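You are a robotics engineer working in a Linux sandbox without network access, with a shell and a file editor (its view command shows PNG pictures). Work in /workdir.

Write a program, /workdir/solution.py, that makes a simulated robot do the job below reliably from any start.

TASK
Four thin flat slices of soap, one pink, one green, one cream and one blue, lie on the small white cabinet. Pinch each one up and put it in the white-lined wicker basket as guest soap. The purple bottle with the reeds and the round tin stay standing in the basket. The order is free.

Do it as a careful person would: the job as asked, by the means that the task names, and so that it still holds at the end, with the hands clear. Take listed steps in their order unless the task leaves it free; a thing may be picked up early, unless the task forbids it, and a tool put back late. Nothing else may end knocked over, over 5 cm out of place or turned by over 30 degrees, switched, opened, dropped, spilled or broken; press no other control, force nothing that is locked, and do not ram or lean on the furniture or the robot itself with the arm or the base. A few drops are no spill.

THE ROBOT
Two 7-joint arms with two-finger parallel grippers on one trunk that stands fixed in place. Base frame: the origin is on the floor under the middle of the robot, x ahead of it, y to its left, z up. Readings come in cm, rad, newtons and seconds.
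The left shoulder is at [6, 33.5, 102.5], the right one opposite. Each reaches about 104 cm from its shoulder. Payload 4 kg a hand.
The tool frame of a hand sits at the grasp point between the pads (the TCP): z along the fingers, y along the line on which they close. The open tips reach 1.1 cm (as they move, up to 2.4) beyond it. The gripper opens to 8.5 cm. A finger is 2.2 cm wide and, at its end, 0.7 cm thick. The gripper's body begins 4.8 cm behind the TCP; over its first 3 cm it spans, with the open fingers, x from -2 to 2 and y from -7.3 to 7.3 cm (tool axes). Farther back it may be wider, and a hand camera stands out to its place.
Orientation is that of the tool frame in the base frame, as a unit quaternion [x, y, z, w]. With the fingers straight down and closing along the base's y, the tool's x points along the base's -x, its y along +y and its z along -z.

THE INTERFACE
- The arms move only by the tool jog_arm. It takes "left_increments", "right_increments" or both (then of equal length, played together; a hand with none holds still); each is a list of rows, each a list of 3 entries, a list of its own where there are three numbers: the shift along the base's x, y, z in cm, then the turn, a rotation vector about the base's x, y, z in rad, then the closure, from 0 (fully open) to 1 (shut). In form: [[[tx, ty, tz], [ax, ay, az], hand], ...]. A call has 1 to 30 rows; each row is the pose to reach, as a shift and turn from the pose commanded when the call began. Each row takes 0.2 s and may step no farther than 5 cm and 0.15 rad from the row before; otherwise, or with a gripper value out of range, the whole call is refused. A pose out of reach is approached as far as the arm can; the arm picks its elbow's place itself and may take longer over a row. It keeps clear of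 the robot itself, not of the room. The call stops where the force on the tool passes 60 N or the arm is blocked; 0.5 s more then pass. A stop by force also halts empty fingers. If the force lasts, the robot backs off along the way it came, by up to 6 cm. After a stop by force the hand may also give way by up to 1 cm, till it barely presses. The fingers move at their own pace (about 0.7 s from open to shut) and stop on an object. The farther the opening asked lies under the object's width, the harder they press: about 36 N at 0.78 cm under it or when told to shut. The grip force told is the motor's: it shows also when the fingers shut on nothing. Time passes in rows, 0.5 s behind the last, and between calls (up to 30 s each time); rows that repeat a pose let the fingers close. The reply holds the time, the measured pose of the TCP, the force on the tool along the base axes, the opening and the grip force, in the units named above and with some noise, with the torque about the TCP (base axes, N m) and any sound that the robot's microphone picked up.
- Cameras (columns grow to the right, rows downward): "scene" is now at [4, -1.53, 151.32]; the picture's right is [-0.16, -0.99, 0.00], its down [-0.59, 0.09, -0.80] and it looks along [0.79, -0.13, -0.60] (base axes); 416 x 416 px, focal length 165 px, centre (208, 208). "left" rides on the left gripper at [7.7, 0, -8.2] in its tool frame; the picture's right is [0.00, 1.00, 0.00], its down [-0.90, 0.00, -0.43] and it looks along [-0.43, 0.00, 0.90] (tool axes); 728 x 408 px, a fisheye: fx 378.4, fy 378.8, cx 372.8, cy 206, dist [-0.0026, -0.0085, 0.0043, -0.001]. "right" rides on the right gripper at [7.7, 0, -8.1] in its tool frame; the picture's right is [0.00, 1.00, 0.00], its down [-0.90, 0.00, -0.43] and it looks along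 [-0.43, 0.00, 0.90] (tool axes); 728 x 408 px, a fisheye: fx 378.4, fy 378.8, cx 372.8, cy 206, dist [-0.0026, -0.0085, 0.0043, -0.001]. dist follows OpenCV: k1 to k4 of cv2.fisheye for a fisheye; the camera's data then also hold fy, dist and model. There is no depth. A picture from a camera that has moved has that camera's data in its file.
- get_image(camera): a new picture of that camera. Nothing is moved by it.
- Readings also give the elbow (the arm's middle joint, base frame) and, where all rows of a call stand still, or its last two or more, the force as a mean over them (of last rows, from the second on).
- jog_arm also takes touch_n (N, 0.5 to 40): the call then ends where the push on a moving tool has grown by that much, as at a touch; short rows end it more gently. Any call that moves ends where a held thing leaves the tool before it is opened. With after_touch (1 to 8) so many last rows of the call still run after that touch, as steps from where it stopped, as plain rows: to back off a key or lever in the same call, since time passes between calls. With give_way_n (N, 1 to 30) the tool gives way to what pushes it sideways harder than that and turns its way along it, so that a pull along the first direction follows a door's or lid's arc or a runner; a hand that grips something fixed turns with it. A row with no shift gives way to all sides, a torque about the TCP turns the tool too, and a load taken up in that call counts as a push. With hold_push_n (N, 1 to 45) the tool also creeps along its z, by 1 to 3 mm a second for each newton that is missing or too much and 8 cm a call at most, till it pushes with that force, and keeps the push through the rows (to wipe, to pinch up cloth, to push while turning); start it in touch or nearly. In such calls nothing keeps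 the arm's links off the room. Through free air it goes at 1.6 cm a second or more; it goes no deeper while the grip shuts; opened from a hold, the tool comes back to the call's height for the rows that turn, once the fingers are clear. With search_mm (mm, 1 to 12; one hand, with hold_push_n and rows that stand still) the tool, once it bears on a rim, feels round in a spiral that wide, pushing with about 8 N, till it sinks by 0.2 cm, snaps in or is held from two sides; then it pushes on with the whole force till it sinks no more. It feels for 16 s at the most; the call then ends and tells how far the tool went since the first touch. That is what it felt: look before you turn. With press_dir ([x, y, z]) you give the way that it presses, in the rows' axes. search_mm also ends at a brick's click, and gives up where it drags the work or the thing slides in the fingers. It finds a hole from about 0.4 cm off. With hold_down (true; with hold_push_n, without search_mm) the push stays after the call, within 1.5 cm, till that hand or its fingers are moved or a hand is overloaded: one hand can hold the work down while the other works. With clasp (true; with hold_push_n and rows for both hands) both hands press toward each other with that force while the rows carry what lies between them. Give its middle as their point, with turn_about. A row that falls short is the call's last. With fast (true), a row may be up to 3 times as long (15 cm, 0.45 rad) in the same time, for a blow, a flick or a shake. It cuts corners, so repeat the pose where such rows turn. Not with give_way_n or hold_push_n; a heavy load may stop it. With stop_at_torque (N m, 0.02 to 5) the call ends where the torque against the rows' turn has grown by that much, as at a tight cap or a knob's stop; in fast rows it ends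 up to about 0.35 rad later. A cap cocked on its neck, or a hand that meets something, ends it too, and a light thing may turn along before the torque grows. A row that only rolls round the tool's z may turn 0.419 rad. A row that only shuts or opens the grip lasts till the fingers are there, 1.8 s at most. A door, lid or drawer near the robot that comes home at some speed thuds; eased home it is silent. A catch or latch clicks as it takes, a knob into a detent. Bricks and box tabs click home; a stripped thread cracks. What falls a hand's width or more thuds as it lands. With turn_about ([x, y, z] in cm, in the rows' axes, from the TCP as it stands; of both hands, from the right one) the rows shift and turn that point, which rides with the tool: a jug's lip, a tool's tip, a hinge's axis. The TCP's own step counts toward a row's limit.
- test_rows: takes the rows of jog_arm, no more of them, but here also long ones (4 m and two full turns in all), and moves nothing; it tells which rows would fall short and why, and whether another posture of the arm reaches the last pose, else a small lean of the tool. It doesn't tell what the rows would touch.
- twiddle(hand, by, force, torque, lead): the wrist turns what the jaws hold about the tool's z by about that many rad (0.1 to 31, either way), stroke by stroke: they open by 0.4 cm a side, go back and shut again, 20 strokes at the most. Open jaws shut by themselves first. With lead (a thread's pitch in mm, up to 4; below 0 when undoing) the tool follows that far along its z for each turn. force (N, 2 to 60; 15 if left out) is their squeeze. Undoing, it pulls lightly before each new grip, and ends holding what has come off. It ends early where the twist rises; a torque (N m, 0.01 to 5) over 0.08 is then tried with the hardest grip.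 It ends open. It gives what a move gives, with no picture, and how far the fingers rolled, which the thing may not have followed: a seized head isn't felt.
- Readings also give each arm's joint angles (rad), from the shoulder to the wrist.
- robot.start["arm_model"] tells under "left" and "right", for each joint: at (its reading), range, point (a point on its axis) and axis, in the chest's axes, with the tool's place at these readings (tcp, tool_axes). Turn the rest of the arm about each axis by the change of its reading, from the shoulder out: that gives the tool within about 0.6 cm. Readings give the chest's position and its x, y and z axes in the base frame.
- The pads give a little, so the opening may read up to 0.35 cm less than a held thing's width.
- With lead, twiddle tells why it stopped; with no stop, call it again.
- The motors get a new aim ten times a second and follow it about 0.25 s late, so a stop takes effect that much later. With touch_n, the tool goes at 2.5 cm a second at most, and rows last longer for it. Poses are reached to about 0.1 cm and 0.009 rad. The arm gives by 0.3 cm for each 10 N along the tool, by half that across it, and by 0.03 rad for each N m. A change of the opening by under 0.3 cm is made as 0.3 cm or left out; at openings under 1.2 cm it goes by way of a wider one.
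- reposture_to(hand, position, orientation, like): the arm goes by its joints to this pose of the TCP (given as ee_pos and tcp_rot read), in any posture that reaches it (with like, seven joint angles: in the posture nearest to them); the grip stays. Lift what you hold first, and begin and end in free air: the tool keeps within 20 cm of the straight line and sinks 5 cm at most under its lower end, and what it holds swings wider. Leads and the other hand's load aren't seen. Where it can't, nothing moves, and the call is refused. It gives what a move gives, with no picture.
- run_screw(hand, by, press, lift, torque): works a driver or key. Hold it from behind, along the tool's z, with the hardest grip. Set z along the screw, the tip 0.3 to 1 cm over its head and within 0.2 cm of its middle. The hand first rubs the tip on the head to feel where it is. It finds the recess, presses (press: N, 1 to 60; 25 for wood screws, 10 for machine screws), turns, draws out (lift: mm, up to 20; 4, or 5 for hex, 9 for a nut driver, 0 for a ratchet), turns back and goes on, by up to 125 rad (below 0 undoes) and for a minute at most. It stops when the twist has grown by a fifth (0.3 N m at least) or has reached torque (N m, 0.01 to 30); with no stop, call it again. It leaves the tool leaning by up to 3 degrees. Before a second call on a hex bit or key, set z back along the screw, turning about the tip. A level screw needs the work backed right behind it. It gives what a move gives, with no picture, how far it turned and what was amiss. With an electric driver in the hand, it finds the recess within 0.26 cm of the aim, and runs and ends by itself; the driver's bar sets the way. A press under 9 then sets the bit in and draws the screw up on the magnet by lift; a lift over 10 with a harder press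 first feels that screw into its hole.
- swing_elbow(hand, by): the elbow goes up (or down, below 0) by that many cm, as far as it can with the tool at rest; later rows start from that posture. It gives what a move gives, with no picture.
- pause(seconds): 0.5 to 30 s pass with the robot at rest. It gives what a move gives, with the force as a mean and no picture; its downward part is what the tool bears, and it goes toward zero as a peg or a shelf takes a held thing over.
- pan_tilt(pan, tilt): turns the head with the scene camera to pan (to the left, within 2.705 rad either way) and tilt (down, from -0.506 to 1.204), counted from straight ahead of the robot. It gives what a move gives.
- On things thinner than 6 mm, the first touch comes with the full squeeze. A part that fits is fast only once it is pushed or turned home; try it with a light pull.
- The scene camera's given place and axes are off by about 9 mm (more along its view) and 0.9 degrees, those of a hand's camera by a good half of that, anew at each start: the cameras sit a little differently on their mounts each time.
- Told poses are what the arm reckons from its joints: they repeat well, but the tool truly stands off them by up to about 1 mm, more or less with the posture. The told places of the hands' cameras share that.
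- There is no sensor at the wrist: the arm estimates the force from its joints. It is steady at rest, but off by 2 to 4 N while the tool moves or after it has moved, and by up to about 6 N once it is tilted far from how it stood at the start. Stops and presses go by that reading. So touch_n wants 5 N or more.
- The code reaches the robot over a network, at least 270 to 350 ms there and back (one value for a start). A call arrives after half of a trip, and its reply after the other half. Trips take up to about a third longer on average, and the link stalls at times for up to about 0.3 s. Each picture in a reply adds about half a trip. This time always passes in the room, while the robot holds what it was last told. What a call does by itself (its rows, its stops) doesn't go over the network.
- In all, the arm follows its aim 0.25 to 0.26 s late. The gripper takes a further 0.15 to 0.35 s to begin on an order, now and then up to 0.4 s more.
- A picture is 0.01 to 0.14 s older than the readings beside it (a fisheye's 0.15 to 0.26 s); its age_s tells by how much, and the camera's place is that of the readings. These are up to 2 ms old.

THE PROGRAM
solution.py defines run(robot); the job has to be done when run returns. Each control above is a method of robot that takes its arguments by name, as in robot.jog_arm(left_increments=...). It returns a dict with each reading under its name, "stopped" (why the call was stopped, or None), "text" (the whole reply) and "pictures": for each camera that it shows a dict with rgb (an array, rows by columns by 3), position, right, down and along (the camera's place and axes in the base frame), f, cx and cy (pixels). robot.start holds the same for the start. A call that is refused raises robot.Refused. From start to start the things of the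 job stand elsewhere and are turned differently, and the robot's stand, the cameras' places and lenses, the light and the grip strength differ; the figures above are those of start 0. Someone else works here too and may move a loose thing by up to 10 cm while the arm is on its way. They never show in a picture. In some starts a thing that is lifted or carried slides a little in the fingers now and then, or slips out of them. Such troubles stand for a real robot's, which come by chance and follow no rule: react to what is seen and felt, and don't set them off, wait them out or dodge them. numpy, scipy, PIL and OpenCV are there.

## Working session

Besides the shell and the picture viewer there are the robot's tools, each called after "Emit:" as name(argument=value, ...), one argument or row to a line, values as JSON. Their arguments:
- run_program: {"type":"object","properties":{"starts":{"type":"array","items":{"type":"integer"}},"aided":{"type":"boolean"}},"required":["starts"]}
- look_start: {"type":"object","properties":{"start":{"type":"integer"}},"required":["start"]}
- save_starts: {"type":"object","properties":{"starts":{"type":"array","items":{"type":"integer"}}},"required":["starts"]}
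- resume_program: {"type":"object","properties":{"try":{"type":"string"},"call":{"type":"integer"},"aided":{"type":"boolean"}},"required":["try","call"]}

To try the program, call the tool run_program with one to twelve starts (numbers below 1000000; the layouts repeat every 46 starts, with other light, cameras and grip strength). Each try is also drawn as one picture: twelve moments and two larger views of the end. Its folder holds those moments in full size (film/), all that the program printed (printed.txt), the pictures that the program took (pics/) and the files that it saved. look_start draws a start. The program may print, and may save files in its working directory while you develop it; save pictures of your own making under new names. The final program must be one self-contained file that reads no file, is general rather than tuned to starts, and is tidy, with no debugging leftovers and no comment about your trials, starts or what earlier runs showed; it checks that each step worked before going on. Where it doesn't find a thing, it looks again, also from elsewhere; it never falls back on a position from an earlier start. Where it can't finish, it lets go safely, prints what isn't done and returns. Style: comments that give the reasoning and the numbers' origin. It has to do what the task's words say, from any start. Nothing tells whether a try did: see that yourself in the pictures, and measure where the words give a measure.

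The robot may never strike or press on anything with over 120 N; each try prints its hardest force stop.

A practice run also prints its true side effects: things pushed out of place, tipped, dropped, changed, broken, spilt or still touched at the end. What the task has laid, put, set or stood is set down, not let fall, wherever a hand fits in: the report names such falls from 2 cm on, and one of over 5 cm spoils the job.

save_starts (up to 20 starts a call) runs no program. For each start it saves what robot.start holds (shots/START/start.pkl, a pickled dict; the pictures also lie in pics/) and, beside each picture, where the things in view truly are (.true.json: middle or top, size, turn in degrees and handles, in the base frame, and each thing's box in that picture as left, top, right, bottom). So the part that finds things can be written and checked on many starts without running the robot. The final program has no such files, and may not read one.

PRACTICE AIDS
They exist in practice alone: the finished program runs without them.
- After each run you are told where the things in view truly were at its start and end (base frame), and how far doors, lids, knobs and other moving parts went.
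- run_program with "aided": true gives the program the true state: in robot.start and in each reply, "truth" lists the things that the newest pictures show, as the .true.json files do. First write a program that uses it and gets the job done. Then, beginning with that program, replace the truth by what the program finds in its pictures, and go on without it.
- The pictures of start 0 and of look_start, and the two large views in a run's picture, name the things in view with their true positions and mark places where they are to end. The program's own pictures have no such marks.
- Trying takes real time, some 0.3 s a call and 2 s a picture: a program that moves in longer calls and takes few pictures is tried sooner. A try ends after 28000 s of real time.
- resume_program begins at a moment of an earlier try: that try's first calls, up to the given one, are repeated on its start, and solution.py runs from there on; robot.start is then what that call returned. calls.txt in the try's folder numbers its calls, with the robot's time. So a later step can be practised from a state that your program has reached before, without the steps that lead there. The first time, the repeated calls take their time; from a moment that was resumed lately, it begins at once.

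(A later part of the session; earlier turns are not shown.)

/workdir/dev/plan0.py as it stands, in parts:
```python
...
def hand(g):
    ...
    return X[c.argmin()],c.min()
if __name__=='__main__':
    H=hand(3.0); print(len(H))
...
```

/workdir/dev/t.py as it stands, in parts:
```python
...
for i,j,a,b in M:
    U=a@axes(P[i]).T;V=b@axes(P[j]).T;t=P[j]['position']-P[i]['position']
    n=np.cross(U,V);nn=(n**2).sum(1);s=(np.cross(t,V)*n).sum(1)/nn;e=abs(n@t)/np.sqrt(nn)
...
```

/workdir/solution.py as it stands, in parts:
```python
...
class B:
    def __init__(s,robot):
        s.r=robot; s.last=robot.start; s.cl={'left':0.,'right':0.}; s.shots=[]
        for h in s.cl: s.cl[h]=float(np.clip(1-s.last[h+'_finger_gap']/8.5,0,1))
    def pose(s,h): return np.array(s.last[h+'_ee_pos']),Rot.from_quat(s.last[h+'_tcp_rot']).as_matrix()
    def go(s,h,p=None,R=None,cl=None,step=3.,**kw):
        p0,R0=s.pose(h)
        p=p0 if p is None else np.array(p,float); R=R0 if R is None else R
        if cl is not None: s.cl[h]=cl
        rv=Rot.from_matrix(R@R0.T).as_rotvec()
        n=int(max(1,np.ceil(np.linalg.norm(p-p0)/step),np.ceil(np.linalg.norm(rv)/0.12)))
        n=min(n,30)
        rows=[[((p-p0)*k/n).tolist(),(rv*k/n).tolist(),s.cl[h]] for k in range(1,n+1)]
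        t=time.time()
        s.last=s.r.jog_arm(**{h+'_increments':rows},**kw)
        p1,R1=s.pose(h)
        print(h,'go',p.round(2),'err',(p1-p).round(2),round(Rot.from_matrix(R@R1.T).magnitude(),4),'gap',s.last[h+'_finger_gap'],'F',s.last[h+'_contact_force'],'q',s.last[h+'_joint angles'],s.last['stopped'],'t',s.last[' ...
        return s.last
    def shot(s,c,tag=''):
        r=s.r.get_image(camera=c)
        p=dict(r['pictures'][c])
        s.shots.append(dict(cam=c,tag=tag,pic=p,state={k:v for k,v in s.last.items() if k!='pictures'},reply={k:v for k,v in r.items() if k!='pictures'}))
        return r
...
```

View /workdir/pics/m.png

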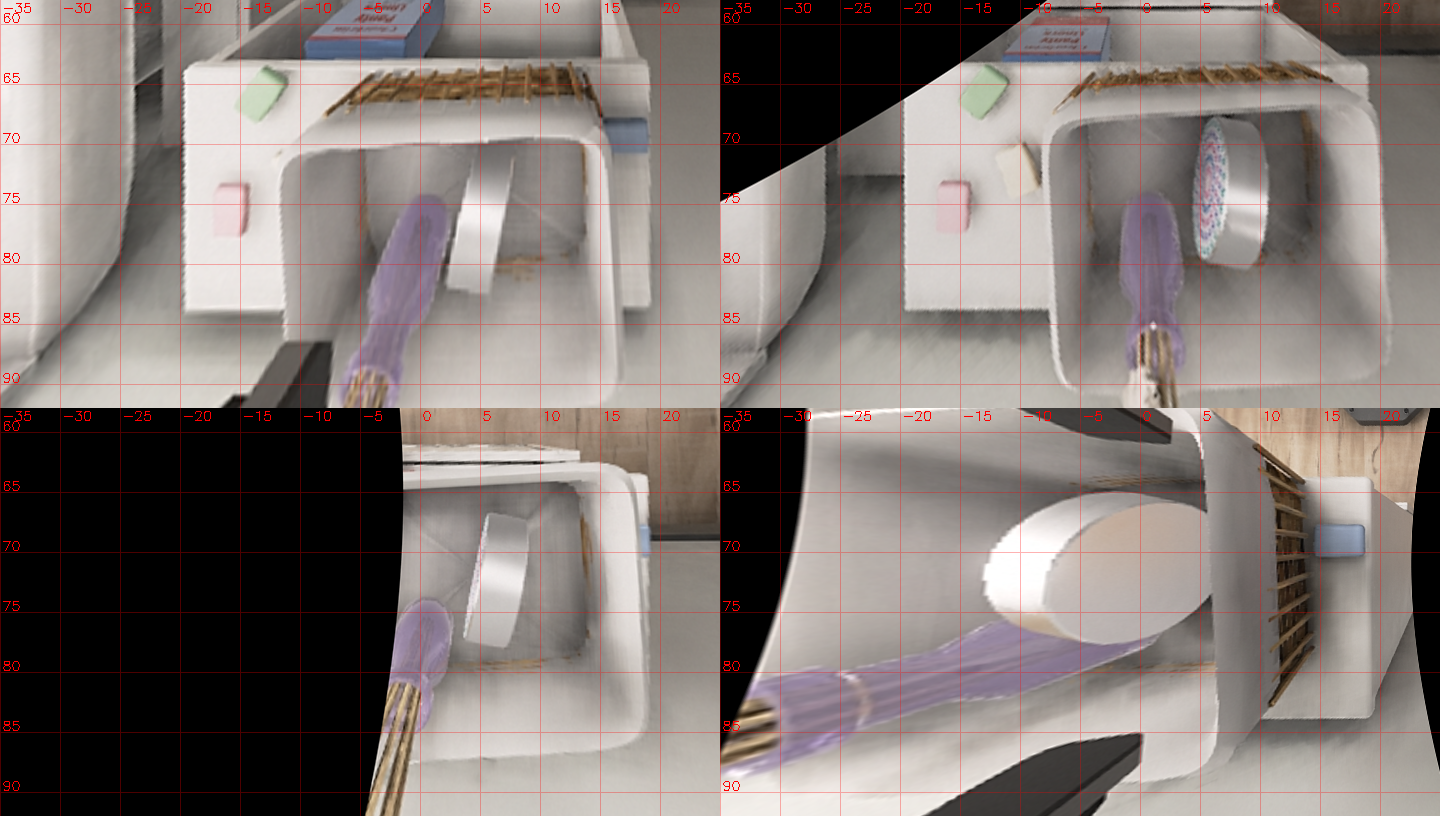

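```bash
cd /workdir
mkdir -p dev/src; cat > dev/build.sh <<'EOF'
#!/bin/bash
cd /workdir/dev; cat src/*.py > lib.py; cat lib.py "$@" > /workdir/solution.py; python3 -m py_compile /workdir/solution.py; rm -rf /workdir/__pycache__
EOF
chmod +x dev/build.sh
cat > dev/src/10_head.py <<'EOF'
"""Pinch four slices of soap off the cabinet and lay them in the wicker basket.

The hand cameras find the cabinet's top, the basket, the tin, the bottle and the
slices. Every pose is then planned against a model of these things and of the
hand: the basket is barely wider than the hand and slides under about 2 N, which
is less than the arm can feel, so only geometry can keep the hand off it.

Lengths are in cm, angles in rad, and places in the base frame. A "spot" is
(x, y, yaw) of a thing that stands or lies level.
"""
from functools import lru_cache

import cv2
import numpy as np
from scipy.spatial.transform import Rotation

# Sizes of the furniture and of the things. Where they stand is found anew each time.
TOP_Z = 78.2                      # height of the cabinet's top
TOP_HALF = (10.15, 19.3)          # its half depth (towards the wall) and half width
BASKET_HALF = (8.5, 10.0)         # outside; the short way points towards the wall
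BASKET_INSIDE = (8.0, 9.5)
FLOOR_Z = TOP_Z + 0.5             # the basket's floor
RIM_Z = TOP_Z + 8.8
TIN_RADIUS, TIN_HALF = 4.4, 1.4   # the tin stands on its edge
TIN_Z = FLOOR_Z + 4.2             # height of its axis
BOTTLE_RADIUS = 2.2
REEDS_Z = TOP_Z + 24.5            # where the reeds end
FLOWER_RADIUS = 3.8               # the flower among them, about the bottle's axis
FLOWER_Z, FLOWER_HALF = TOP_Z + 16.9, 3.4
SLICE = np.array([4.0, 2.6, 1.0])
COLOURS = ("pink", "green", "cream", "blue")

OPEN = 8.5                        # widest opening of a gripper
DOWN = np.diag([-1.0, 1.0, -1.0])  # tool axes with the fingers straight down
UP = np.array([0.0, 0.0, 1.0])
CAMERA_AT = np.array([7.7, 0.0, -8.1])   # a hand camera in the tool frame ...
CAMERA_AXES = np.array([[0.0, 1.0, 0.0], [-0.9026, 0.0, -0.4305],
                        [-0.4305, 0.0, 0.9026]]).T  # ... and its right, down and along


class Trouble(Exception):
    """A step could not be planned or did not work."""


# --------------------------------------------------------------------------- geometry

def wrap(angle, period=2 * np.pi):
    return (angle + period / 2) % period - period / 2


def over(value, limit=0.0):
    """By how much a value exceeds a limit; zero where it does not."""
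    return np.maximum(value - limit, 0.0)


def length(vectors):
    return np.sqrt((vectors * vectors).sum(-1))


def unit(vectors):
    return vectors / (length(vectors)[..., None] + 1e-12)


def local(points, spot):
    """The x and y of points in the frame of a spot."""
    x, y = points[..., 0] - spot[0], points[..., 1] - spot[1]
    c, s = np.cos(spot[2]), np.sin(spot[2])
    return c * x + s * y, c * y - s * x


def put(shape, spots):
    """Points (m, 3) given in a thing's frame, for the thing at spots (..., 3): (..., m, 3)."""
    shape, spots = np.asarray(shape, float), np.asarray(spots, float)[..., None, :]
    c, s = np.cos(spots[..., 2]), np.sin(spots[..., 2])
    x = spots[..., 0] + c * shape[..., 0] - s * shape[..., 1]
    y = spots[..., 1] + s * shape[..., 0] + c * shape[..., 1]
    return np.stack([x, y, np.broadcast_to(shape[..., 2], x.shape)], -1)


def both(a, b):
    """Signed distance to a solid bounded at right angles by two surfaces at distances a, b."""
    return np.sqrt(over(a) ** 2 + over(b) ** 2) + np.minimum(np.maximum(a, b), 0.0)


def off_rectangle(points, spot, half):
    """Signed level distance from a rectangle."""
    x, y = local(points, spot)
    return both(abs(x) - half[0], abs(y) - half[1])


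def grid(*axes):
    return np.stack(np.meshgrid(*axes, indexing="ij"), -1).reshape(-1, len(axes)).astype(float)


def polyline(corners, spacing):
    corners = np.array(corners, float)
    return np.vstack([np.linspace(a, b, int(np.ceil(length(b - a) / spacing)), endpoint=False)
                      for a, b in zip(corners, corners[1:])] + [corners[-1:]])


def minimise(cost, low, high, seeds=None, draws=400, rounds=16):
    """Differential evolution in a box. cost takes (n, k) values; gives (best, its cost)."""
    random = np.random.default_rng(0)
    low, high = np.array(low, float), np.array(high, float)
    values = random.uniform(low, high, (draws, len(low)))
    if seeds is not None:
        values = np.vstack([values, np.clip(seeds, low, high)])
    costs = np.concatenate([cost(values[i:i + 500]) for i in range(0, len(values), 500)])
    for _ in range(rounds):
        keep = np.argsort(costs)[:24]
        values, costs = values[keep], costs[keep]
        a, b, c = (values[random.integers(0, n, 120)] for n in (8, 24, 24))
        new = np.clip(a + random.uniform(0.3, 1.1, (120, 1)) * (b - c), low, high)
        values, costs = np.vstack([values, new]), np.concatenate([costs, cost(new)])
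    return values[costs.argmin()], float(costs.min())


EOF
cat > dev/src/20_model.py <<'EOF'
# --------------------------------------------------------------------------- hand and room
# A "pose" of a hand is six numbers: the TCP, the lean of the fingers from straight down
# (a level rotation vector) and the spin about them. The spin is not wrapped, so a straight
# line between two poses never turns the last joint across its stop.

def axes_of(poses):
    flat = poses.reshape(-1, 6)
    turn = (Rotation.from_rotvec(flat[:, 3:] * (1, 1, 0))
            * Rotation.from_rotvec(flat[:, 3:] * (0, 0, 1)))
    return (turn.as_matrix() @ DOWN).reshape(poses.shape[:-1] + (3, 3))


def tilted(yaw, roll, pitch):
    """Tool axes. Pitch turns about the closing line; roll lifts one finger over the other."""
    return Rotation.from_euler("ZXY", np.stack([yaw, roll, pitch], -1)).as_matrix() @ DOWN


def carried(shape, poses):
    """Points (m, 3) of the tool frame, for the tool at poses (..., 6): (..., m, 3)."""
    return shape @ np.swapaxes(axes_of(poses), -1, -2) + poses[..., None, :3]


def shifted(poses, shift):
    return np.concatenate([poses[..., :3] + shift, poses[..., 3:]], -1)


def link(gap):
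    """Sideways and forward extent of a finger's 5.71 cm parallel link (a Robotiq 2F-85)."""
    side = 3.76 - (OPEN - gap) / 2
    return side, np.sqrt(5.71 ** 2 - side ** 2)


def tip_reach(gap):
    """How far the tips lie beyond the TCP: 1.1 cm when open, 2.5 cm when nearly shut."""
    return link(gap)[1] - 3.2


@lru_cache(maxsize=None)
def hand_points(gap):
    """Points on the hand's surface in the tool frame, close together on the fingers."""
    side, forward = link(gap)
    tip, pad = tip_reach(gap), gap / 2
    swing = np.arctan2(*link(OPEN)) - np.arctan2(side, forward) - 0.13
    pivot = np.array([3.06, -8.3])
    knuckle = pivot + 3.18 * np.array([np.cos(swing), np.sin(swing)])
    joint = pivot + (side, forward)
    outlines = [  # half thickness in x and outline in (y, z)
        (1.1, [(pad, tip - 3.75), (pad, tip), (pad + 0.7, tip), (pad + 0.7, tip - 3.75)]),
        (0.8, [(pad + 0.8, tip), (pad + 1.3, tip - 0.6), (pad + 1.4, tip - 3.0),
               joint + (0.3, 0.6)]),                                  # back of the finger
        (1.35, [joint + (0.3, 0.6), joint + (0.65, 0), knuckle + (0.65, 0),
                knuckle - (0, 0.65)]),                                # outer link
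        (1.95, [(side + 0.7, forward - 7.7), (side + 1.3, forward - 7.1),
                (side + 1.9, forward - 7.7), (1.9, -7.7)]),           # inner link
        (2.0, [(0, -4.8), (2.3, -5.2), (4.2, -8.2), (3.6, -9.8)])]    # palm
    parts = []
    for half, corners in outlines:
        y, z = polyline(corners, 0.8).T
        parts += [np.c_[np.full(len(y), x), sign * y, z] for x in (-half, half) for sign in (-1, 1)]
    turn = np.linspace(0, 2 * np.pi, 16, endpoint=False)
    for z in (-9.8, -12, -15, -18, -21, -24, -28, -32):               # flange and wrist
        radius = np.interp(-z, (20, 28), (3.7, 4.8))
        parts.append(np.c_[radius * np.cos(turn), radius * np.sin(turn), np.full(16, z)])
    parts.append(grid((-5.4, -4.2, -3), (-2, -0.7, 0.7, 2), (-12, -8)))        # box on the back
    parts.append(grid((4, 6.8), np.linspace(-4.6, 4.6, 5), (-15.7, -13.5)))    # bar on the wrist
    parts.append(grid((-1.6, 0, 1.6), (-1.3, 0, 1.3), (-2.7, 0)) @ CAMERA_AXES.T + CAMERA_AT)
    return np.vstack(parts)


SLICE_POINTS = grid(np.linspace(-0.5, 0.5, 5), (-0.5, 0, 0.5), (-0.5, 0.5)) * SLICE


class Room:
    """What is known of the things: spots of the top, basket, tin and bottle, and the slices."""

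    def __init__(self):
        self.top = self.basket = self.tin = self.bottle = None
        self.slices = {}   # colour: x, y, yaw and the height of what it lies on

    def in_basket(self, colour):
        return (colour in self.slices
                and off_rectangle(self.slices[colour], self.basket, BASKET_INSIDE) < 0)

    def off_tin(self, points):
        x, y = local(points, self.tin)
        return both(np.hypot(x, over(points[..., 2], TIN_Z)) - TIN_RADIUS, abs(y) - TIN_HALF)

    def off_bottle(self, points):
        radius, z = length(points[..., :2] - self.bottle[:2]), points[..., 2]
        return np.minimum(both(radius - BOTTLE_RADIUS, z - REEDS_Z),
                          both(radius - FLOWER_RADIUS, abs(z - FLOWER_Z) - FLOWER_HALF))

    def off_slices(self, points, but=None):
        distance = np.full(points.shape[:-1], 50.0)
        for colour, spot in self.slices.items():
            if colour != but:
                distance = np.minimum(distance, both(off_rectangle(points, spot, SLICE / 2),
                                                     points[..., 2] - spot[3] - SLICE[2]))
        return distance

    def off_top(self, points):
        if self.top is None:
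            return points[..., 2] - TOP_Z
        return both(off_rectangle(points, self.top, TOP_HALF), points[..., 2] - TOP_Z)

    def clearance(self, points, inside=False):
        """Distance from all that stands up. With inside, the basket's hollow is the only
        free space under its rim; otherwise the basket counts as a solid block."""
        z = points[..., 2]
        if self.basket is None:
            return z - REEDS_Z
        if self.top is None:
            # Only the basket is known: the reeds may be anywhere in it, the wall right behind.
            block = both(off_rectangle(points, self.basket, BASKET_HALF), z - REEDS_Z)
            wall = BASKET_HALF[0] - local(points, self.basket)[0]
            return np.minimum(np.minimum(block, wall), z - RIM_Z)
        if inside:
            basket = np.minimum(both(-off_rectangle(points, self.basket, BASKET_INSIDE), z - RIM_Z),
                                self.off_tin(points))
        else:
            basket = both(off_rectangle(points, self.basket, BASKET_HALF), z - RIM_Z - 0.2)
        # The wall is right behind the cabinet. The washbasin begins 8 cm to its right, with
        # toothbrushes on its back ledge, and clothes hang from 26 cm to its left.
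        x, y = local(points, self.top)
        wall, clothes = TOP_HALF[0] + 0.3 - x, TOP_HALF[1] + 26 - y
        basin = both(y + TOP_HALF[1] + 8, z - TOP_Z - 5)
        brushes = both(both(y + TOP_HALF[1] + 10, -x), z - TOP_Z - 25)
        return np.minimum.reduce([basket, self.off_bottle(points), wall, clothes, basin, brushes])


class Arm:
    """One arm: what it can reach, and its moves."""

    def __init__(self, robot, name):
        self.robot, self.name = robot, name
        self.side = 1 if name == "left" else -1
        model = robot.start["arm_model"][name]
        joints = np.array(model["point"] + [model["tcp"]])
        self.shoulder = joints[1] + robot.start["chest position"]
        self.upper, self.fore, self.hand = length(np.diff(joints[[1, 3, 5, 7]], axis=0))
        self.reply = robot.start
        self.opening = self.gap   # the opening last asked for
        self.held = None          # points of the held slice in the tool frame
        # The told TCP and the told camera differ by a small fixed shift. Things are measured
        # by the camera, so the TCP's readings are brought into line with it.
        self.bias = np.zeros(3)
        camera = robot.start["pictures"][name]["position"]
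        self.bias = np.clip(camera - carried(CAMERA_AT[None], self.pose)[0], -0.3, 0.3)

    def reading(self, key):
        return self.reply[f"{self.name}_{key}"]

    @property
    def gap(self):
        return float(self.reading("finger_gap"))

    @property
    def pose(self):
        axes = Rotation.from_quat(self.reading("tcp_rot")).as_matrix()
        place = np.array(self.reading("ee_pos")) + self.bias
        return self.poses_for(place[None], axes[None], self.reading("joint angles")[6])[0]

    def poses_for(self, places, axes, last_joint=0.0):
        """Poses from TCPs and tool axes, with the spin that has the last joint nearest a value."""
        fingers = axes[:, :, 2]
        lean = unit(np.cross(-UP, fingers)) * np.arccos(np.clip(-fingers[:, 2:], -1, 1))
        rest = Rotation.from_rotvec(-lean).as_matrix() @ axes @ DOWN
        poses = np.c_[places, lean[:, :2], np.arctan2(rest[:, 1, 0], rest[:, 0, 0])]
        turns = np.round((self.posture(poses)[3] - last_joint) / (2 * np.pi))
        poses[:, 5] += self.side * 2 * np.pi * turns
        return poses

    def posture(self, poses):
        """Wrist, elbow, the wrist's bend and the last joint's angle, with the elbow on top."""
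        axes = axes_of(poses)
        fingers, closing = axes[..., 2], axes[..., 1]
        wrist = poses[..., :3] - self.hand * fingers
        way = unit(wrist - self.shoulder)
        span = np.clip(length(wrist - self.shoulder), 25, self.upper + self.fore)[..., None]
        out = (span ** 2 + self.upper ** 2 - self.fore ** 2) / (2 * span)
        elbow = (self.shoulder + out * way
                 + np.sqrt(over(self.upper ** 2 - out ** 2)) * unit(UP - way * way[..., 2:]))
        forearm = unit(wrist - elbow)
        bend = np.arccos(np.clip((forearm * fingers).sum(-1), -1, 1))
        hinge = unit(np.cross(forearm, fingers))
        twist = np.arctan2((np.cross(closing, hinge) * fingers).sum(-1), (closing * hinge).sum(-1))
        rough = poses[..., 5] - np.arctan2(way[..., 1], way[..., 0])
        return wrist, elbow, bend, np.pi - self.side * (rough + wrap(twist - rough))

    def strain(self, poses, room):
        """Zero where the arm takes the poses with ease; else about the cm that are lacking."""
        wrist, elbow, bend, last = self.posture(poses)
        span = length(wrist - self.shoulder)
        forearm = np.stack([wrist + share * (elbow - wrist) for share in (0, 0.3, 0.6)])
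        # Keep off a straight elbow, a straight wrist and the stops (2.04 and 3.05 rad).
        return (over(span, self.upper + self.fore - 0.7) + over(30 - span)
                + 10 * (over(bend, 1.9) + over(0.35 - bend) + over(abs(last), 2.8))
                + over(7 - room.clearance(forearm).min(0)))

    def shape(self):
        """Points of the hand as it now is, with what it holds."""
        points = hand_points(round(float(np.clip(self.gap, 0, OPEN)), 1))
        return points if self.held is None else np.vstack([points, self.held])

    def jog(self, poses, **options):
        """One call of jog_arm, with a row for each pose."""
        now = self.pose
        turns = Rotation.from_matrix(axes_of(poses) @ axes_of(now).T).as_rotvec()
        closure = float(np.clip(1 - self.opening / OPEN, 0, 1))
        rows = [[(pose - now)[:3].tolist(), turn.tolist(), closure]
                for pose, turn in zip(poses, turns)]
        self.reply = self.robot.jog_arm(**{f"{self.name}_increments": rows}, **options)
        return self.reply["stopped"]

    def move(self, *corners, step=2.5):
        """Go through poses in straight lines, about step cm a row, easing in and out."""
        path = np.array([self.pose, *corners])
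        moves = np.diff(path, axis=0)
        turn = length(moves[:, 3:5]) + abs(moves[:, 5])
        marks = np.r_[0, np.cumsum(np.maximum(length(moves[:, :3]) / step, turn / 0.12) + 1e-6)]
        count = int(np.ceil(marks[-1])) + 2
        pace = np.minimum(np.minimum(np.arange(count), np.arange(count)[::-1]) + 1, 3)
        at = np.cumsum(pace) / pace.sum() * marks[-1]
        rows = np.stack([np.interp(at, marks, column) for column in path.T], -1)
        for part in np.array_split(rows, int(np.ceil(count / 24))):   # under half a turn a call
            stopped = self.jog(part)
            miss = self.pose - part[-1]
            if length(miss[:3]) > 0.6 or length(miss[3:]) > 0.05:
                raise Trouble(f"the {self.name} hand fell short ({stopped or 'out of reach'})")

    def feel_down(self, depth):
        """Sink slowly till the hand or its load touches; tells whether it did."""
        # 0.1 cm a row and the 0.25 s lag add about 4 N to the 6 N that count as a touch.
        now, count = self.pose, min(30, int(np.ceil(depth / 0.1)))
        rows = np.linspace(now, shifted(now, -depth * UP), count + 1)[1:]
        return bool(self.jog(rows, touch_n=6))

    def grip(self, opening):
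        self.opening = opening
        self.jog(np.repeat(self.pose[None], 3, 0))


EOF
cat > dev/src/30_plan.py <<'EOF'
# --------------------------------------------------------------------------- planning

def crowding(clearance, wanted):
    """Cost of a clearance under the wanted one; steep under 0.3 cm, the error of measuring."""
    return over(wanted - clearance) ** 2 + 10 * over(0.3 - clearance)


def plan_path(arm, room, goal):
    """Corners of a short, free way from the hand's pose to a goal."""
    start, shape = arm.pose, arm.shape()
    sparse = shape[np.unique(np.round(shape / 3), axis=0, return_index=True)[1]]

    def along(corners, count):
        share = np.linspace(0, 1, count + 1)[1:, None]
        poses = corners[:, :-1, None] + share * np.diff(corners, axis=1)[:, :, None]
        return poses.reshape(len(corners), -1, 6)

    def free(points):
        return np.minimum(room.clearance(points), room.off_top(points) - SLICE[2]).min(-1)

    def corners_for(offsets):
        corners = np.repeat(np.linspace(start, goal, 4)[None], len(offsets), 0)
        corners[:, 1:3] += offsets.reshape(-1, 2, 6)
        return corners

    def cost(offsets):
        corners = corners_for(offsets)
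        poses = along(corners, 8)
        total = (over(2.5 - free(carried(sparse, poses))) ** 2 + arm.strain(poses, room)).sum(1)
        if arm.held is not None:   # carry low and over the top, not over the floor
            load = carried(arm.held.mean(0)[None], poses)[:, :, 0]
            total += (0.15 * over(off_rectangle(load, room.top, TOP_HALF), -3)
                      + 0.005 * (load[..., 2] - TOP_Z)).sum(1)
        legs = length(np.diff(corners, axis=1) * (1, 1, 1, 15, 15, 8))
        return total + 0.002 * (legs ** 2).sum(1)

    def sound(corners, margin):
        poses = along(corners, 25)[0]
        ends = free(carried(shape, np.array([start, goal]))).min()
        return (free(carried(shape, poses)).min() > min(margin, ends - 0.2)
                and arm.strain(poses, room).max() < 0.5 + arm.strain(corners[0, [0, -1]], room).max())

    if arm.held is None or length(goal[:3] - start[:3]) < 4:
        if sound(corners_for(np.zeros((1, 12))), 2.0):
            return [goal]
    # Seeds: rise and draw back towards the robot, which clears both the rim and the reeds.
    back = unit((arm.shoulder - goal[:3]) * (1, 1, 0))
    seeds = np.array([np.tile(np.r_[far * back + high * UP, lean * np.cross(UP, back)[:2], 0], 2)
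                      for far, high, lean in grid(range(0, 21, 4), range(0, 17, 4), (0, 0.2, 0.4))])
    wide = np.tile((22, 22, 20, 0.6, 0.6, 1.2), 2)
    for rounds in (20, 60):
        offsets, _ = minimise(cost, -wide, wide, seeds, draws=10 * rounds, rounds=rounds)
        if sound(corners_for(offsets[None]), 0.7):
            return list(corners_for(offsets[None])[0, 1:])
    raise Trouble(f"no free way for the {arm.name} hand")


def plan_view(arm, room, eye, target):
    """A pose with the camera near eye and the target in the picture, clear of the fingers."""
    shape, now = arm.shape()[::3], arm.pose

    def poses_for(values):   # the camera's place, the lean and the spin
        return shifted(values, -axes_of(values) @ CAMERA_AT)

    def cost(values):
        poses = poses_for(values)
        ray = np.einsum("ni,nij->nj", unit(target - values[:, :3]), axes_of(poses) @ CAMERA_AXES)
        # The fingers cover the picture from 0.12 rad under its middle, so aim 0.18 rad over it.
        aim = ((ray - (0, -0.18, 0.98)) ** 2 * (0.3, 1, 1)).sum(1)
        return (0.02 * length(values[:, :3] - eye) ** 2 + 100 * aim + 10 * arm.strain(poses, room)
                + 3 * over(3 - room.clearance(carried(shape, poses)).min(1)) ** 2
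                + 0.05 * abs(values[:, 5] - now[5]))

    spin = arm.side * np.pi + np.arctan2(*(target - arm.shoulder)[1::-1])
    middle, wide = np.r_[eye, 0, 0, spin], np.array([20, 20, 10, 0.8, 0.8, 2.8])
    values, best = minimise(cost, middle - wide, middle + wide, draws=2000, rounds=40)
    return poses_for(values[None])[0], best


class Pinch:
    """The best way for one arm to pinch a slice that lies on the top."""

    def __init__(self, arm, room, colour, spot, quarters=range(4)):
        self.arm, self.room, self.colour, self.spot = arm, room, colour, spot
        self.middle = np.r_[spot[:2], spot[3] + SLICE[2] / 2]
        # Values: the pads' skew to the slice, roll, pitch and shift along the gripped sides.
        # The arm reaches far only with leaning fingers. Pitch does no harm, but a roll of
        # 0.14 rad already lifts one tip by half the slice's thickness.
        wide = np.array([0.3, 0.14, 1.0, 0.6])
        found = {q: minimise(lambda values: self.costs(values, q), -wide, wide, draws=150, rounds=8)
                 for q in quarters}
        self.quarter = min(found, key=lambda q: found[q][1])
        values, self.cost = found[self.quarter]
        self.width, self.opening = self.sizes(self.quarter)
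        self.pose, self.hover = (poses[0] for poses in self.poses(values[None], self.quarter))

    @staticmethod
    def sizes(quarter):
        """Even quarter turns grip across the slice, odd ones end to end; 0.6 cm play a side."""
        width = float(SLICE[1 - quarter % 2])
        return width, width + 1.2

    def poses(self, values, quarter):
        """Poses with the open tips on the top, and poses 5 cm back to look from."""
        skew, roll, pitch, shift = values.T
        opening, yaw = self.sizes(quarter)[1], self.spot[2] + quarter * np.pi / 2
        axes = tilted(yaw + skew, roll, pitch)
        # Of a leaning pad only the lower corner is beside the slice: centre that on it.
        corner = -0.6 * np.clip(axes[:, 2, 0] / 0.6, -1, 1)
        places = (self.middle + shift[:, None] * (np.cos(yaw), np.sin(yaw), 0)
                  - corner[:, None] * axes[:, :, 0] - (tip_reach(opening) - 0.4) * axes[:, :, 2])
        tips = grid((-1.1, 1.1), (-opening / 2 - 0.7, opening / 2 + 0.7), (tip_reach(opening),))
        places[:, 2] = self.spot[3] - (axes[:, 2] @ tips.T).min(1)
        poses = self.arm.poses_for(places, axes)
        return poses, shifted(poses, 1.0 * UP - 4.0 * axes[:, :, 2])

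    def costs(self, values, quarter):
        room, (width, opening) = self.room, self.sizes(quarter)
        skew, roll, pitch, shift = values.T
        poses, hovers = self.poses(values, quarter)
        shape = hand_points(opening)
        points, tips = carried(shape, poses), shape[:, 2] > 0
        above = (points + (hovers - poses)[:, None, :3])[:, ::2]
        eyes = carried(CAMERA_AT[None], hovers)
        sight = self.middle + np.linspace(0.2, 0.9, 6)[:, None] * (eyes - self.middle)
        return (2 * crowding(room.clearance(points).min(1), 1.3)
                + crowding(room.clearance(above).min(1), 1.8)
                + crowding(room.off_top(points[:, shape[:, 2] < -2]).min(1) - SLICE[2], 1.0)
                + crowding(room.off_slices(points[:, tips], self.colour).min(1) + 0.15, 0.8)
                + 10 * (self.arm.strain(shifted(poses, UP), room) + self.arm.strain(hovers, room))
                + 0.4 * np.minimum(over(1.8 - room.clearance(sight).min(1)), 2.5)
                + 15 * skew ** 2 + 8 * ((width + 0.7) * roll) ** 2 + 0.6 * pitch ** 2
                + (0.5 + quarter % 2) * shift ** 2 + 0.35 * (quarter % 2))


class SetDown:
    """The best way for an arm to lay a held slice in the basket, going straight down."""

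    def __init__(self, arm, room, held, width):
        self.arm, self.room, self.held = arm, room, held
        self.opening = round(width + 0.6, 1)   # enough to let go; more would widen the hand
        self.shape = np.vstack([hand_points(self.opening), held])
        self.low = self.shape[self.shape[:, 2] > 1.0]
        self.across = width < SLICE[:2].mean()
        # Values: the slice's place in the basket, and the hand's yaw, roll and pitch. The hand
        # is 13 cm wide and 4 cm thick, so it fits only with its flat side along the tin.
        found = []
        for yaw in (room.tin[2] + np.pi / 2, room.tin[2] - np.pi / 2):
            for side in (-1, 1):
                middle, wide = np.array([0, 4.5 * side, yaw, 0, 0]), (5.4, 2.5, 0.6, 0.75, 0.35)
                found.append(minimise(self.costs, middle - wide, middle + wide, draws=400, rounds=12))
        values, self.cost = min(found, key=lambda pair: pair[1])
        self.pose, self.hover, self.spot = (result[0] for result in self.poses(values[None]))
        self.clearance = room.clearance(carried(self.shape, self.pose), inside=True).min()

    def ground(self, points, margin):
        """Height of the floor, or of the slices already there, under points."""
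        height = np.full(points.shape[:-1], FLOOR_Z)
        for spot in self.laid():
            on = off_rectangle(points, spot, SLICE / 2) < margin
            height = np.where(on, np.maximum(height, spot[3] + SLICE[2]), height)
        return height

    def laid(self):
        return [spot for colour, spot in self.room.slices.items() if self.room.in_basket(colour)]

    def poses(self, values):
        """Poses at the first touch, poses over the rim, and where the slice comes to lie."""
        axes = tilted(*values[:, 2:].T)
        middles = put(values[:, :3] * (1, 1, 0), self.room.basket)
        poses = self.arm.poses_for(middles - axes @ self.held.mean(0), axes)
        low = carried(self.low, poses)
        touch = (self.ground(low, 0.0) - low[..., 2]).max(1)
        spots = np.c_[middles[:, :2], values[:, 2] + (0 if self.across else np.pi / 2)]
        rest = self.ground(put(SLICE_POINTS[::2], spots), 0.3).max(1)
        return (shifted(poses, touch[:, None] * UP),
                shifted(poses, (RIM_Z + 2 - low[..., 2].min(1))[:, None] * UP), np.c_[spots, rest])

    def costs(self, values):
        room = self.room
        poses, hovers, spots = self.poses(values)
        points = carried(self.shape, poses)
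        rise = (hovers - poses)[:, None, :3]
        reeds = np.minimum(*(room.off_bottle(points[:, ::2] + share * rise) for share in (0.5, 1)))
        lying = put(SLICE_POINTS[::2], spots) + (spots[:, 3, None, None] + SLICE[2]) * UP
        fall = carried(self.held.mean(0)[None], poses)[:, 0, 2] - spots[:, 3] - SLICE[2] / 2
        # On the floor is best; failing that, squarely on another slice, so that it lies flat.
        unborne = (self.ground(lying, 0.3) < spots[:, 3:] - 0.1).mean(1)
        # The far end goes first: a leaning hand needs the near end free to get there.
        return (4 * crowding(room.clearance(points, inside=True).min(1), 1.3)
                + crowding(reeds.min(1), 1.5)
                + crowding(room.clearance(lying, inside=True).min(1), 1.0)
                + 10 * (self.arm.strain(poses, room) + self.arm.strain(hovers, room))
                + 0.2 * fall ** 2 + 5 * over(fall, 1.5) + 0.2 * values[:, 3] ** 2
                + 0.6 * (spots[:, 3] - FLOOR_Z) + 2 * unborne + 0.06 * (5.4 - values[:, 0]))


EOF
cat > dev/simplan.py <<'EOF'
import pickle,json,sys,time,numpy as np
from lib import *
np.set_printoptions(precision=2,suppress=True,linewidth=170)
class Fake:
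    def __init__(s,n): s.start=pickle.load(open(f'/workdir/shots/{n}/start.pkl','rb'))
def mkroom(n,b,top):
    r=Room(); t=json.load(open(f'/workdir/shots/{n}/pics/000_scene.true.json'))['things']
    r.top=np.array(top,float); r.basket=np.array([b[0],b[1],top[2]+.052]); f=np.array([b[0],b[1],top[2]])
    r.tin=np.r_[put([[-1,1.5,0]],f)[0,:2],top[2]-.21]; r.bottle=np.r_[put([[4,-4,0]],f)[0,:2],0]
    for c,o in zip(COLOURS,[o for o in t if o['name']=='soap end']): r.slices[c]=np.array([*o['centre'][:2],np.radians(o['yaw']),TOP_Z])
    return r
if __name__=='__main__':
  for n,b,top in [(0,(71.5,4.5),(73.65,-.3,0)),(2,(86.7,4.5),(85.5,-.3,0)),(5,(80.8,9.5),(79.5,4.7,0))]:
    rb=Fake(n); room=mkroom(n,b,top); arms=[Arm(rb,h) for h in('left','right')]
    print(n,[(a.pose,a.posture(a.pose)[2:],a.reading('joint angles')[5:]) for a in arms])
    for c in COLOURS:
        best=None
        for a in arms:
            t=time.time(); p=Pinch(a,room,c,room.slices[c]); t1=time.time()
            held=(put(SLICE_POINTS,p.spot[:3])+[0,0,TOP_Z+.5]-p.pose[:3])@axes_of(p.pose)
            s=SetDown(a,room,held,p.width)
            print(' ',c,a.name,'q',p.quarter,'cost %.2f'%p.cost,np.degrees(p.pose[3:]).round(),'| set %.2f clr %.2f'%(s.cost,s.clearance),np.array(local(s.spot,room.basket)),s.spot[3],np.degrees(s.pose[3:]).round(),'t %.1f %.1f'%(t1-t,time.time()-t1))
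            if best is None or s.cost<best.cost: best=s
        room.slices[c]=best.spot
EOF
dev/build.sh; cd dev; python3 simplan.py
```

```text
0 [(array([ 41.67,  19.42, 116.33,  -0.  ,  -0.  ,   0.  ]), (np.float64(1.675167601780889), np.float64(2.763475138674857)), [1.679, 2.71]), (array([ 40.17, -21.95, 117.54,   0.  ,  -0.  ,   0.  ]), (np.float64(1.7051034878592775), np.float64(2.820082843533028)), [1.724, 2.616])]
  pink left q 2 cost 0.14 [ -1. -28. 177.] | set 0.45 clr 1.18 [2.84 5.75] 78.7 [  1. -12. 271.] t 0.4 0.6
  pink right q 0 cost 0.02 [-1. -7. -3.] | set 0.72 clr 0.98 [3.79 6.35] 78.7 [  2. -25. -94.] t 0.3 0.6
  green left q 0 cost 0.14 [ -3.  -6. 140.] | set 0.81 clr 1.23 [2.79 5.94] 79.7 [  1. -11. 271.] t 0.3 0.6
  green right q 2 cost 0.00 [  0.   0. -37.] | set 1.30 clr 0.97 [2.91 5.9 ] 79.7 [  -1.  -24. -274.] t 0.3 0.6
  cream left q 2 cost 0.79 [ 24. -48. 206.] | set 1.87 clr 0.81 [-0.57  6.58] 78.7 [  7.  -6. 273.] t 0.3 0.6
  cream right q 1 cost 0.35 [   2.    1. -250.] | set 2.07 clr 1.10 [3.27 6.44] 80.7 [  2. -25. -88.] t 0.3 0.6
  blue left q 2 cost 0.11 [-12.  -0. 272.] | set 1.40 clr 1.23 [2.99 5.82] 80.7 [ -3. -12. 273.] t 0.3 0.6
  blue right q 2 cost 39.35 [  12.  -10. -100.] | set 1.63 clr 1.07 [2.89 5.73] 80.7 [  4. -22. -87.] t 0.3 0.6
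2 [(array([ 44.31,  11.8 , 108.69,   0.  ,  -0.  ,  -0.  ]), (np.float64(1.4765319962197676), np.float64(2.626511914395934)), [1.485, 2.508]), (array([ 41.94, -18.64, 111.41,   0.  ,  -0.  ,  -0.  ]), (np.float64(1.5182736593006336), np.float64(2.7512498252818034)), [1.538, 2.557])]
  pink left q 0 cost 17.86 [-33. -40. 130.] | set 1.09 clr 0.94 [4.32 5.52] 78.7 [  3. -33. 262.] t 0.3 0.6
  pink right q 3 cost 0.50 [  13.  -26. -333.] | set 18.88 clr 0.29 [3.83 7.  ] 78.7 [ 10. -46. -98.] t 0.3 0.6
  green left q 0 cost 0.15 [  0. -28. 181.] | set 1.33 clr 1.05 [4.35 5.51] 79.7 [  1. -32. 267.] t 0.3 0.6
  green right q 0 cost 0.01 [   0.   -7. -179.] | set 12.20 clr 0.30 [3.47 6.53] 79.7 [ 10. -45. -97.] t 0.3 0.6
  cream left q 2 cost 67.41 [  9. -57. 180.] | set 2.02 clr 1.05 [4.37 5.6 ] 80.7 [-13. -30.  89.] t 0.3 0.6
  cream right q 3 cost 1.54 [  43.  -21. -115.] | set 11.02 clr 0.31 [3.71 6.49] 80.7 [ 15. -44. -91.] t 0.3 0.6
  blue left q 0 cost 1.62 [-35. -10. 100.] | set 2.31 clr 1.17 [4.37 5.32] 81.7 [-12. -32.  90.] t 0.3 0.6
  blue right q 3 cost 111.93 [ -5. -57. -14.] | set 12.60 clr 0.30 [4.24 7.  ] 81.7 [ 12. -45. -95.] t 0.3 0.6
5 [(array([ 33.56,  16.88, 119.01,  -0.  ,  -0.  ,  -0.  ]), (np.float64(1.7400536243378042), np.float64(2.5980647487390547)), [1.742, 2.62]), (array([ 43.49, -14.54, 112.82,   0.  ,  -0.  ,  -0.  ]), (np.float64(1.5880685633189695), np.float64(2.669989969533895)), [1.599, 2.545])]
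  pink left q 0 cost 0.07 [ -4. -19. -12.] | set 0.44 clr 1.12 [3.5  5.85] 78.7 [ -2. -17. 263.] t 0.3 0.6
  pink right q 0 cost 0.00 [  0.  -0. -12.] | set 4.40 clr 0.49 [3.63 6.25] 78.7 [   6.  -45. -100.] t 0.3 0.6
  green left q 2 cost 0.41 [ -8. -40. -12.] | set 1.15 clr 1.22 [3.51 5.99] 79.7 [ -4. -17. 269.] t 0.3 0.6
  green right q 2 cost 0.20 [ -4. -23. -11.] | set 4.39 clr 0.69 [4.12 6.49] 79.7 [   7.  -46. -101.] t 0.3 0.6
  cream left q 0 cost 0.06 [  1. -18.   4.] | set 1.42 clr 1.21 [3.49 5.74] 80.7 [ -6. -16. 268.] t 0.3 0.6
  cream right q 2 cost 0.06 [   1.  -18. -176.] | set 3.36 clr 0.80 [4.17 6.08] 80.7 [   8.  -45. -101.] t 0.3 0.6
  blue left q 2 cost 0.11 [-12.  -1. 272.] | set 1.97 clr 1.28 [3.66 5.54] 81.7 [ -5. -16. 269.] t 0.3 0.6
  blue right q 3 cost 110.19 [ -5. -57. -14.] | set 6.59 clr 0.64 [4.   6.99] 81.7 [  20.  -36. -265.] t 0.3 0.6
```

```bash
cd /workdir/dev; cat > t.py <<'EOF'
from simplan import *
import lib
lib.BASKET_INSIDE=(8.4,9.9)
for n,b,top in [(0,(71.5,4.5),(73.65,-.3,0)),(12,(82,4.5),(79.5,-.3,0)),(2,(86.7,4.5),(85.5,-.3,0))]:
    rb=Fake(n); room=mkroom(n,b,top); a=Arm(rb,'left')
    held=SLICE_POINTS+[0,0,2.05]
    s=SetDown(a,room,held,2.6)
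    print(n)
    for y in (2.5,3.2,4,5,6,7):
        row=[]
        for x in(-4,-2.5,-1,0.5,2,3.5,5):
            def f(v):
                V=np.c_[np.full(len(v),x),np.full(len(v),y),v]
                p,h,sp=s.poses(V)
                return -room.clearance(carried(s.shape,p),True).min(1)+a.strain(p,room)
            r=min([minimise(f,[yaw-.6,-.75,-.35],[yaw+.6,.75,.35],draws=200,rounds=8) for yaw in(1.36,-1.78)],key=lambda r:r[1])
            row.append(-r[1])
        print(y,np.array(row))
EOF
python3 t.py
```

```text
0
2.5 [-1.18 -0.98 -1.3  -1.13 -1.08 -0.94 -0.05]
3.2 [-0.91 -1.13 -0.98 -1.29 -1.03 -0.41  0.16]
4 [-1.07 -1.19 -1.05 -0.67 -0.28  0.12  0.61]
5 [-0.56 -0.48 -0.09  0.3   0.69  1.08  1.  ]
6 [0.18 0.49 0.88 1.21 1.32 1.3  1.08]
7 [0.67 0.9  0.9  0.9  0.9  0.9  0.9 ]
12
2.5 [-1.27 -1.01 -1.3  -1.14 -1.08 -0.96 -0.09]
3.2 [-1.24 -1.15 -0.99 -1.29 -1.05 -0.56  0.15]
4 [-1.2  -1.19 -1.05 -0.67 -0.28  0.11  0.59]
5 [-0.98 -0.53 -0.14  0.29  0.69  1.08  0.9 ]
6 [-1.03 -0.38  0.19  0.69  1.15  1.25  1.02]
7 [-1.06 -0.47 -0.03  0.48  0.9   0.9   0.86]
2
2.5 [-1.49 -1.26 -1.3  -1.15 -1.08 -0.96 -0.21]
3.2 [-1.5  -1.19 -1.1  -1.29 -1.05 -0.57  0.11]
4 [-1.58 -1.3  -1.1  -0.68 -0.28  0.11  0.59]
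5 [-1.53 -1.19 -0.58 -0.04  0.67  0.99  1.01]
6 [-1.74 -1.13 -0.56 -0.1   0.8   1.08  1.08]
7 [-1.65 -1.17 -0.79 -0.27  0.67  0.9   0.86]
```

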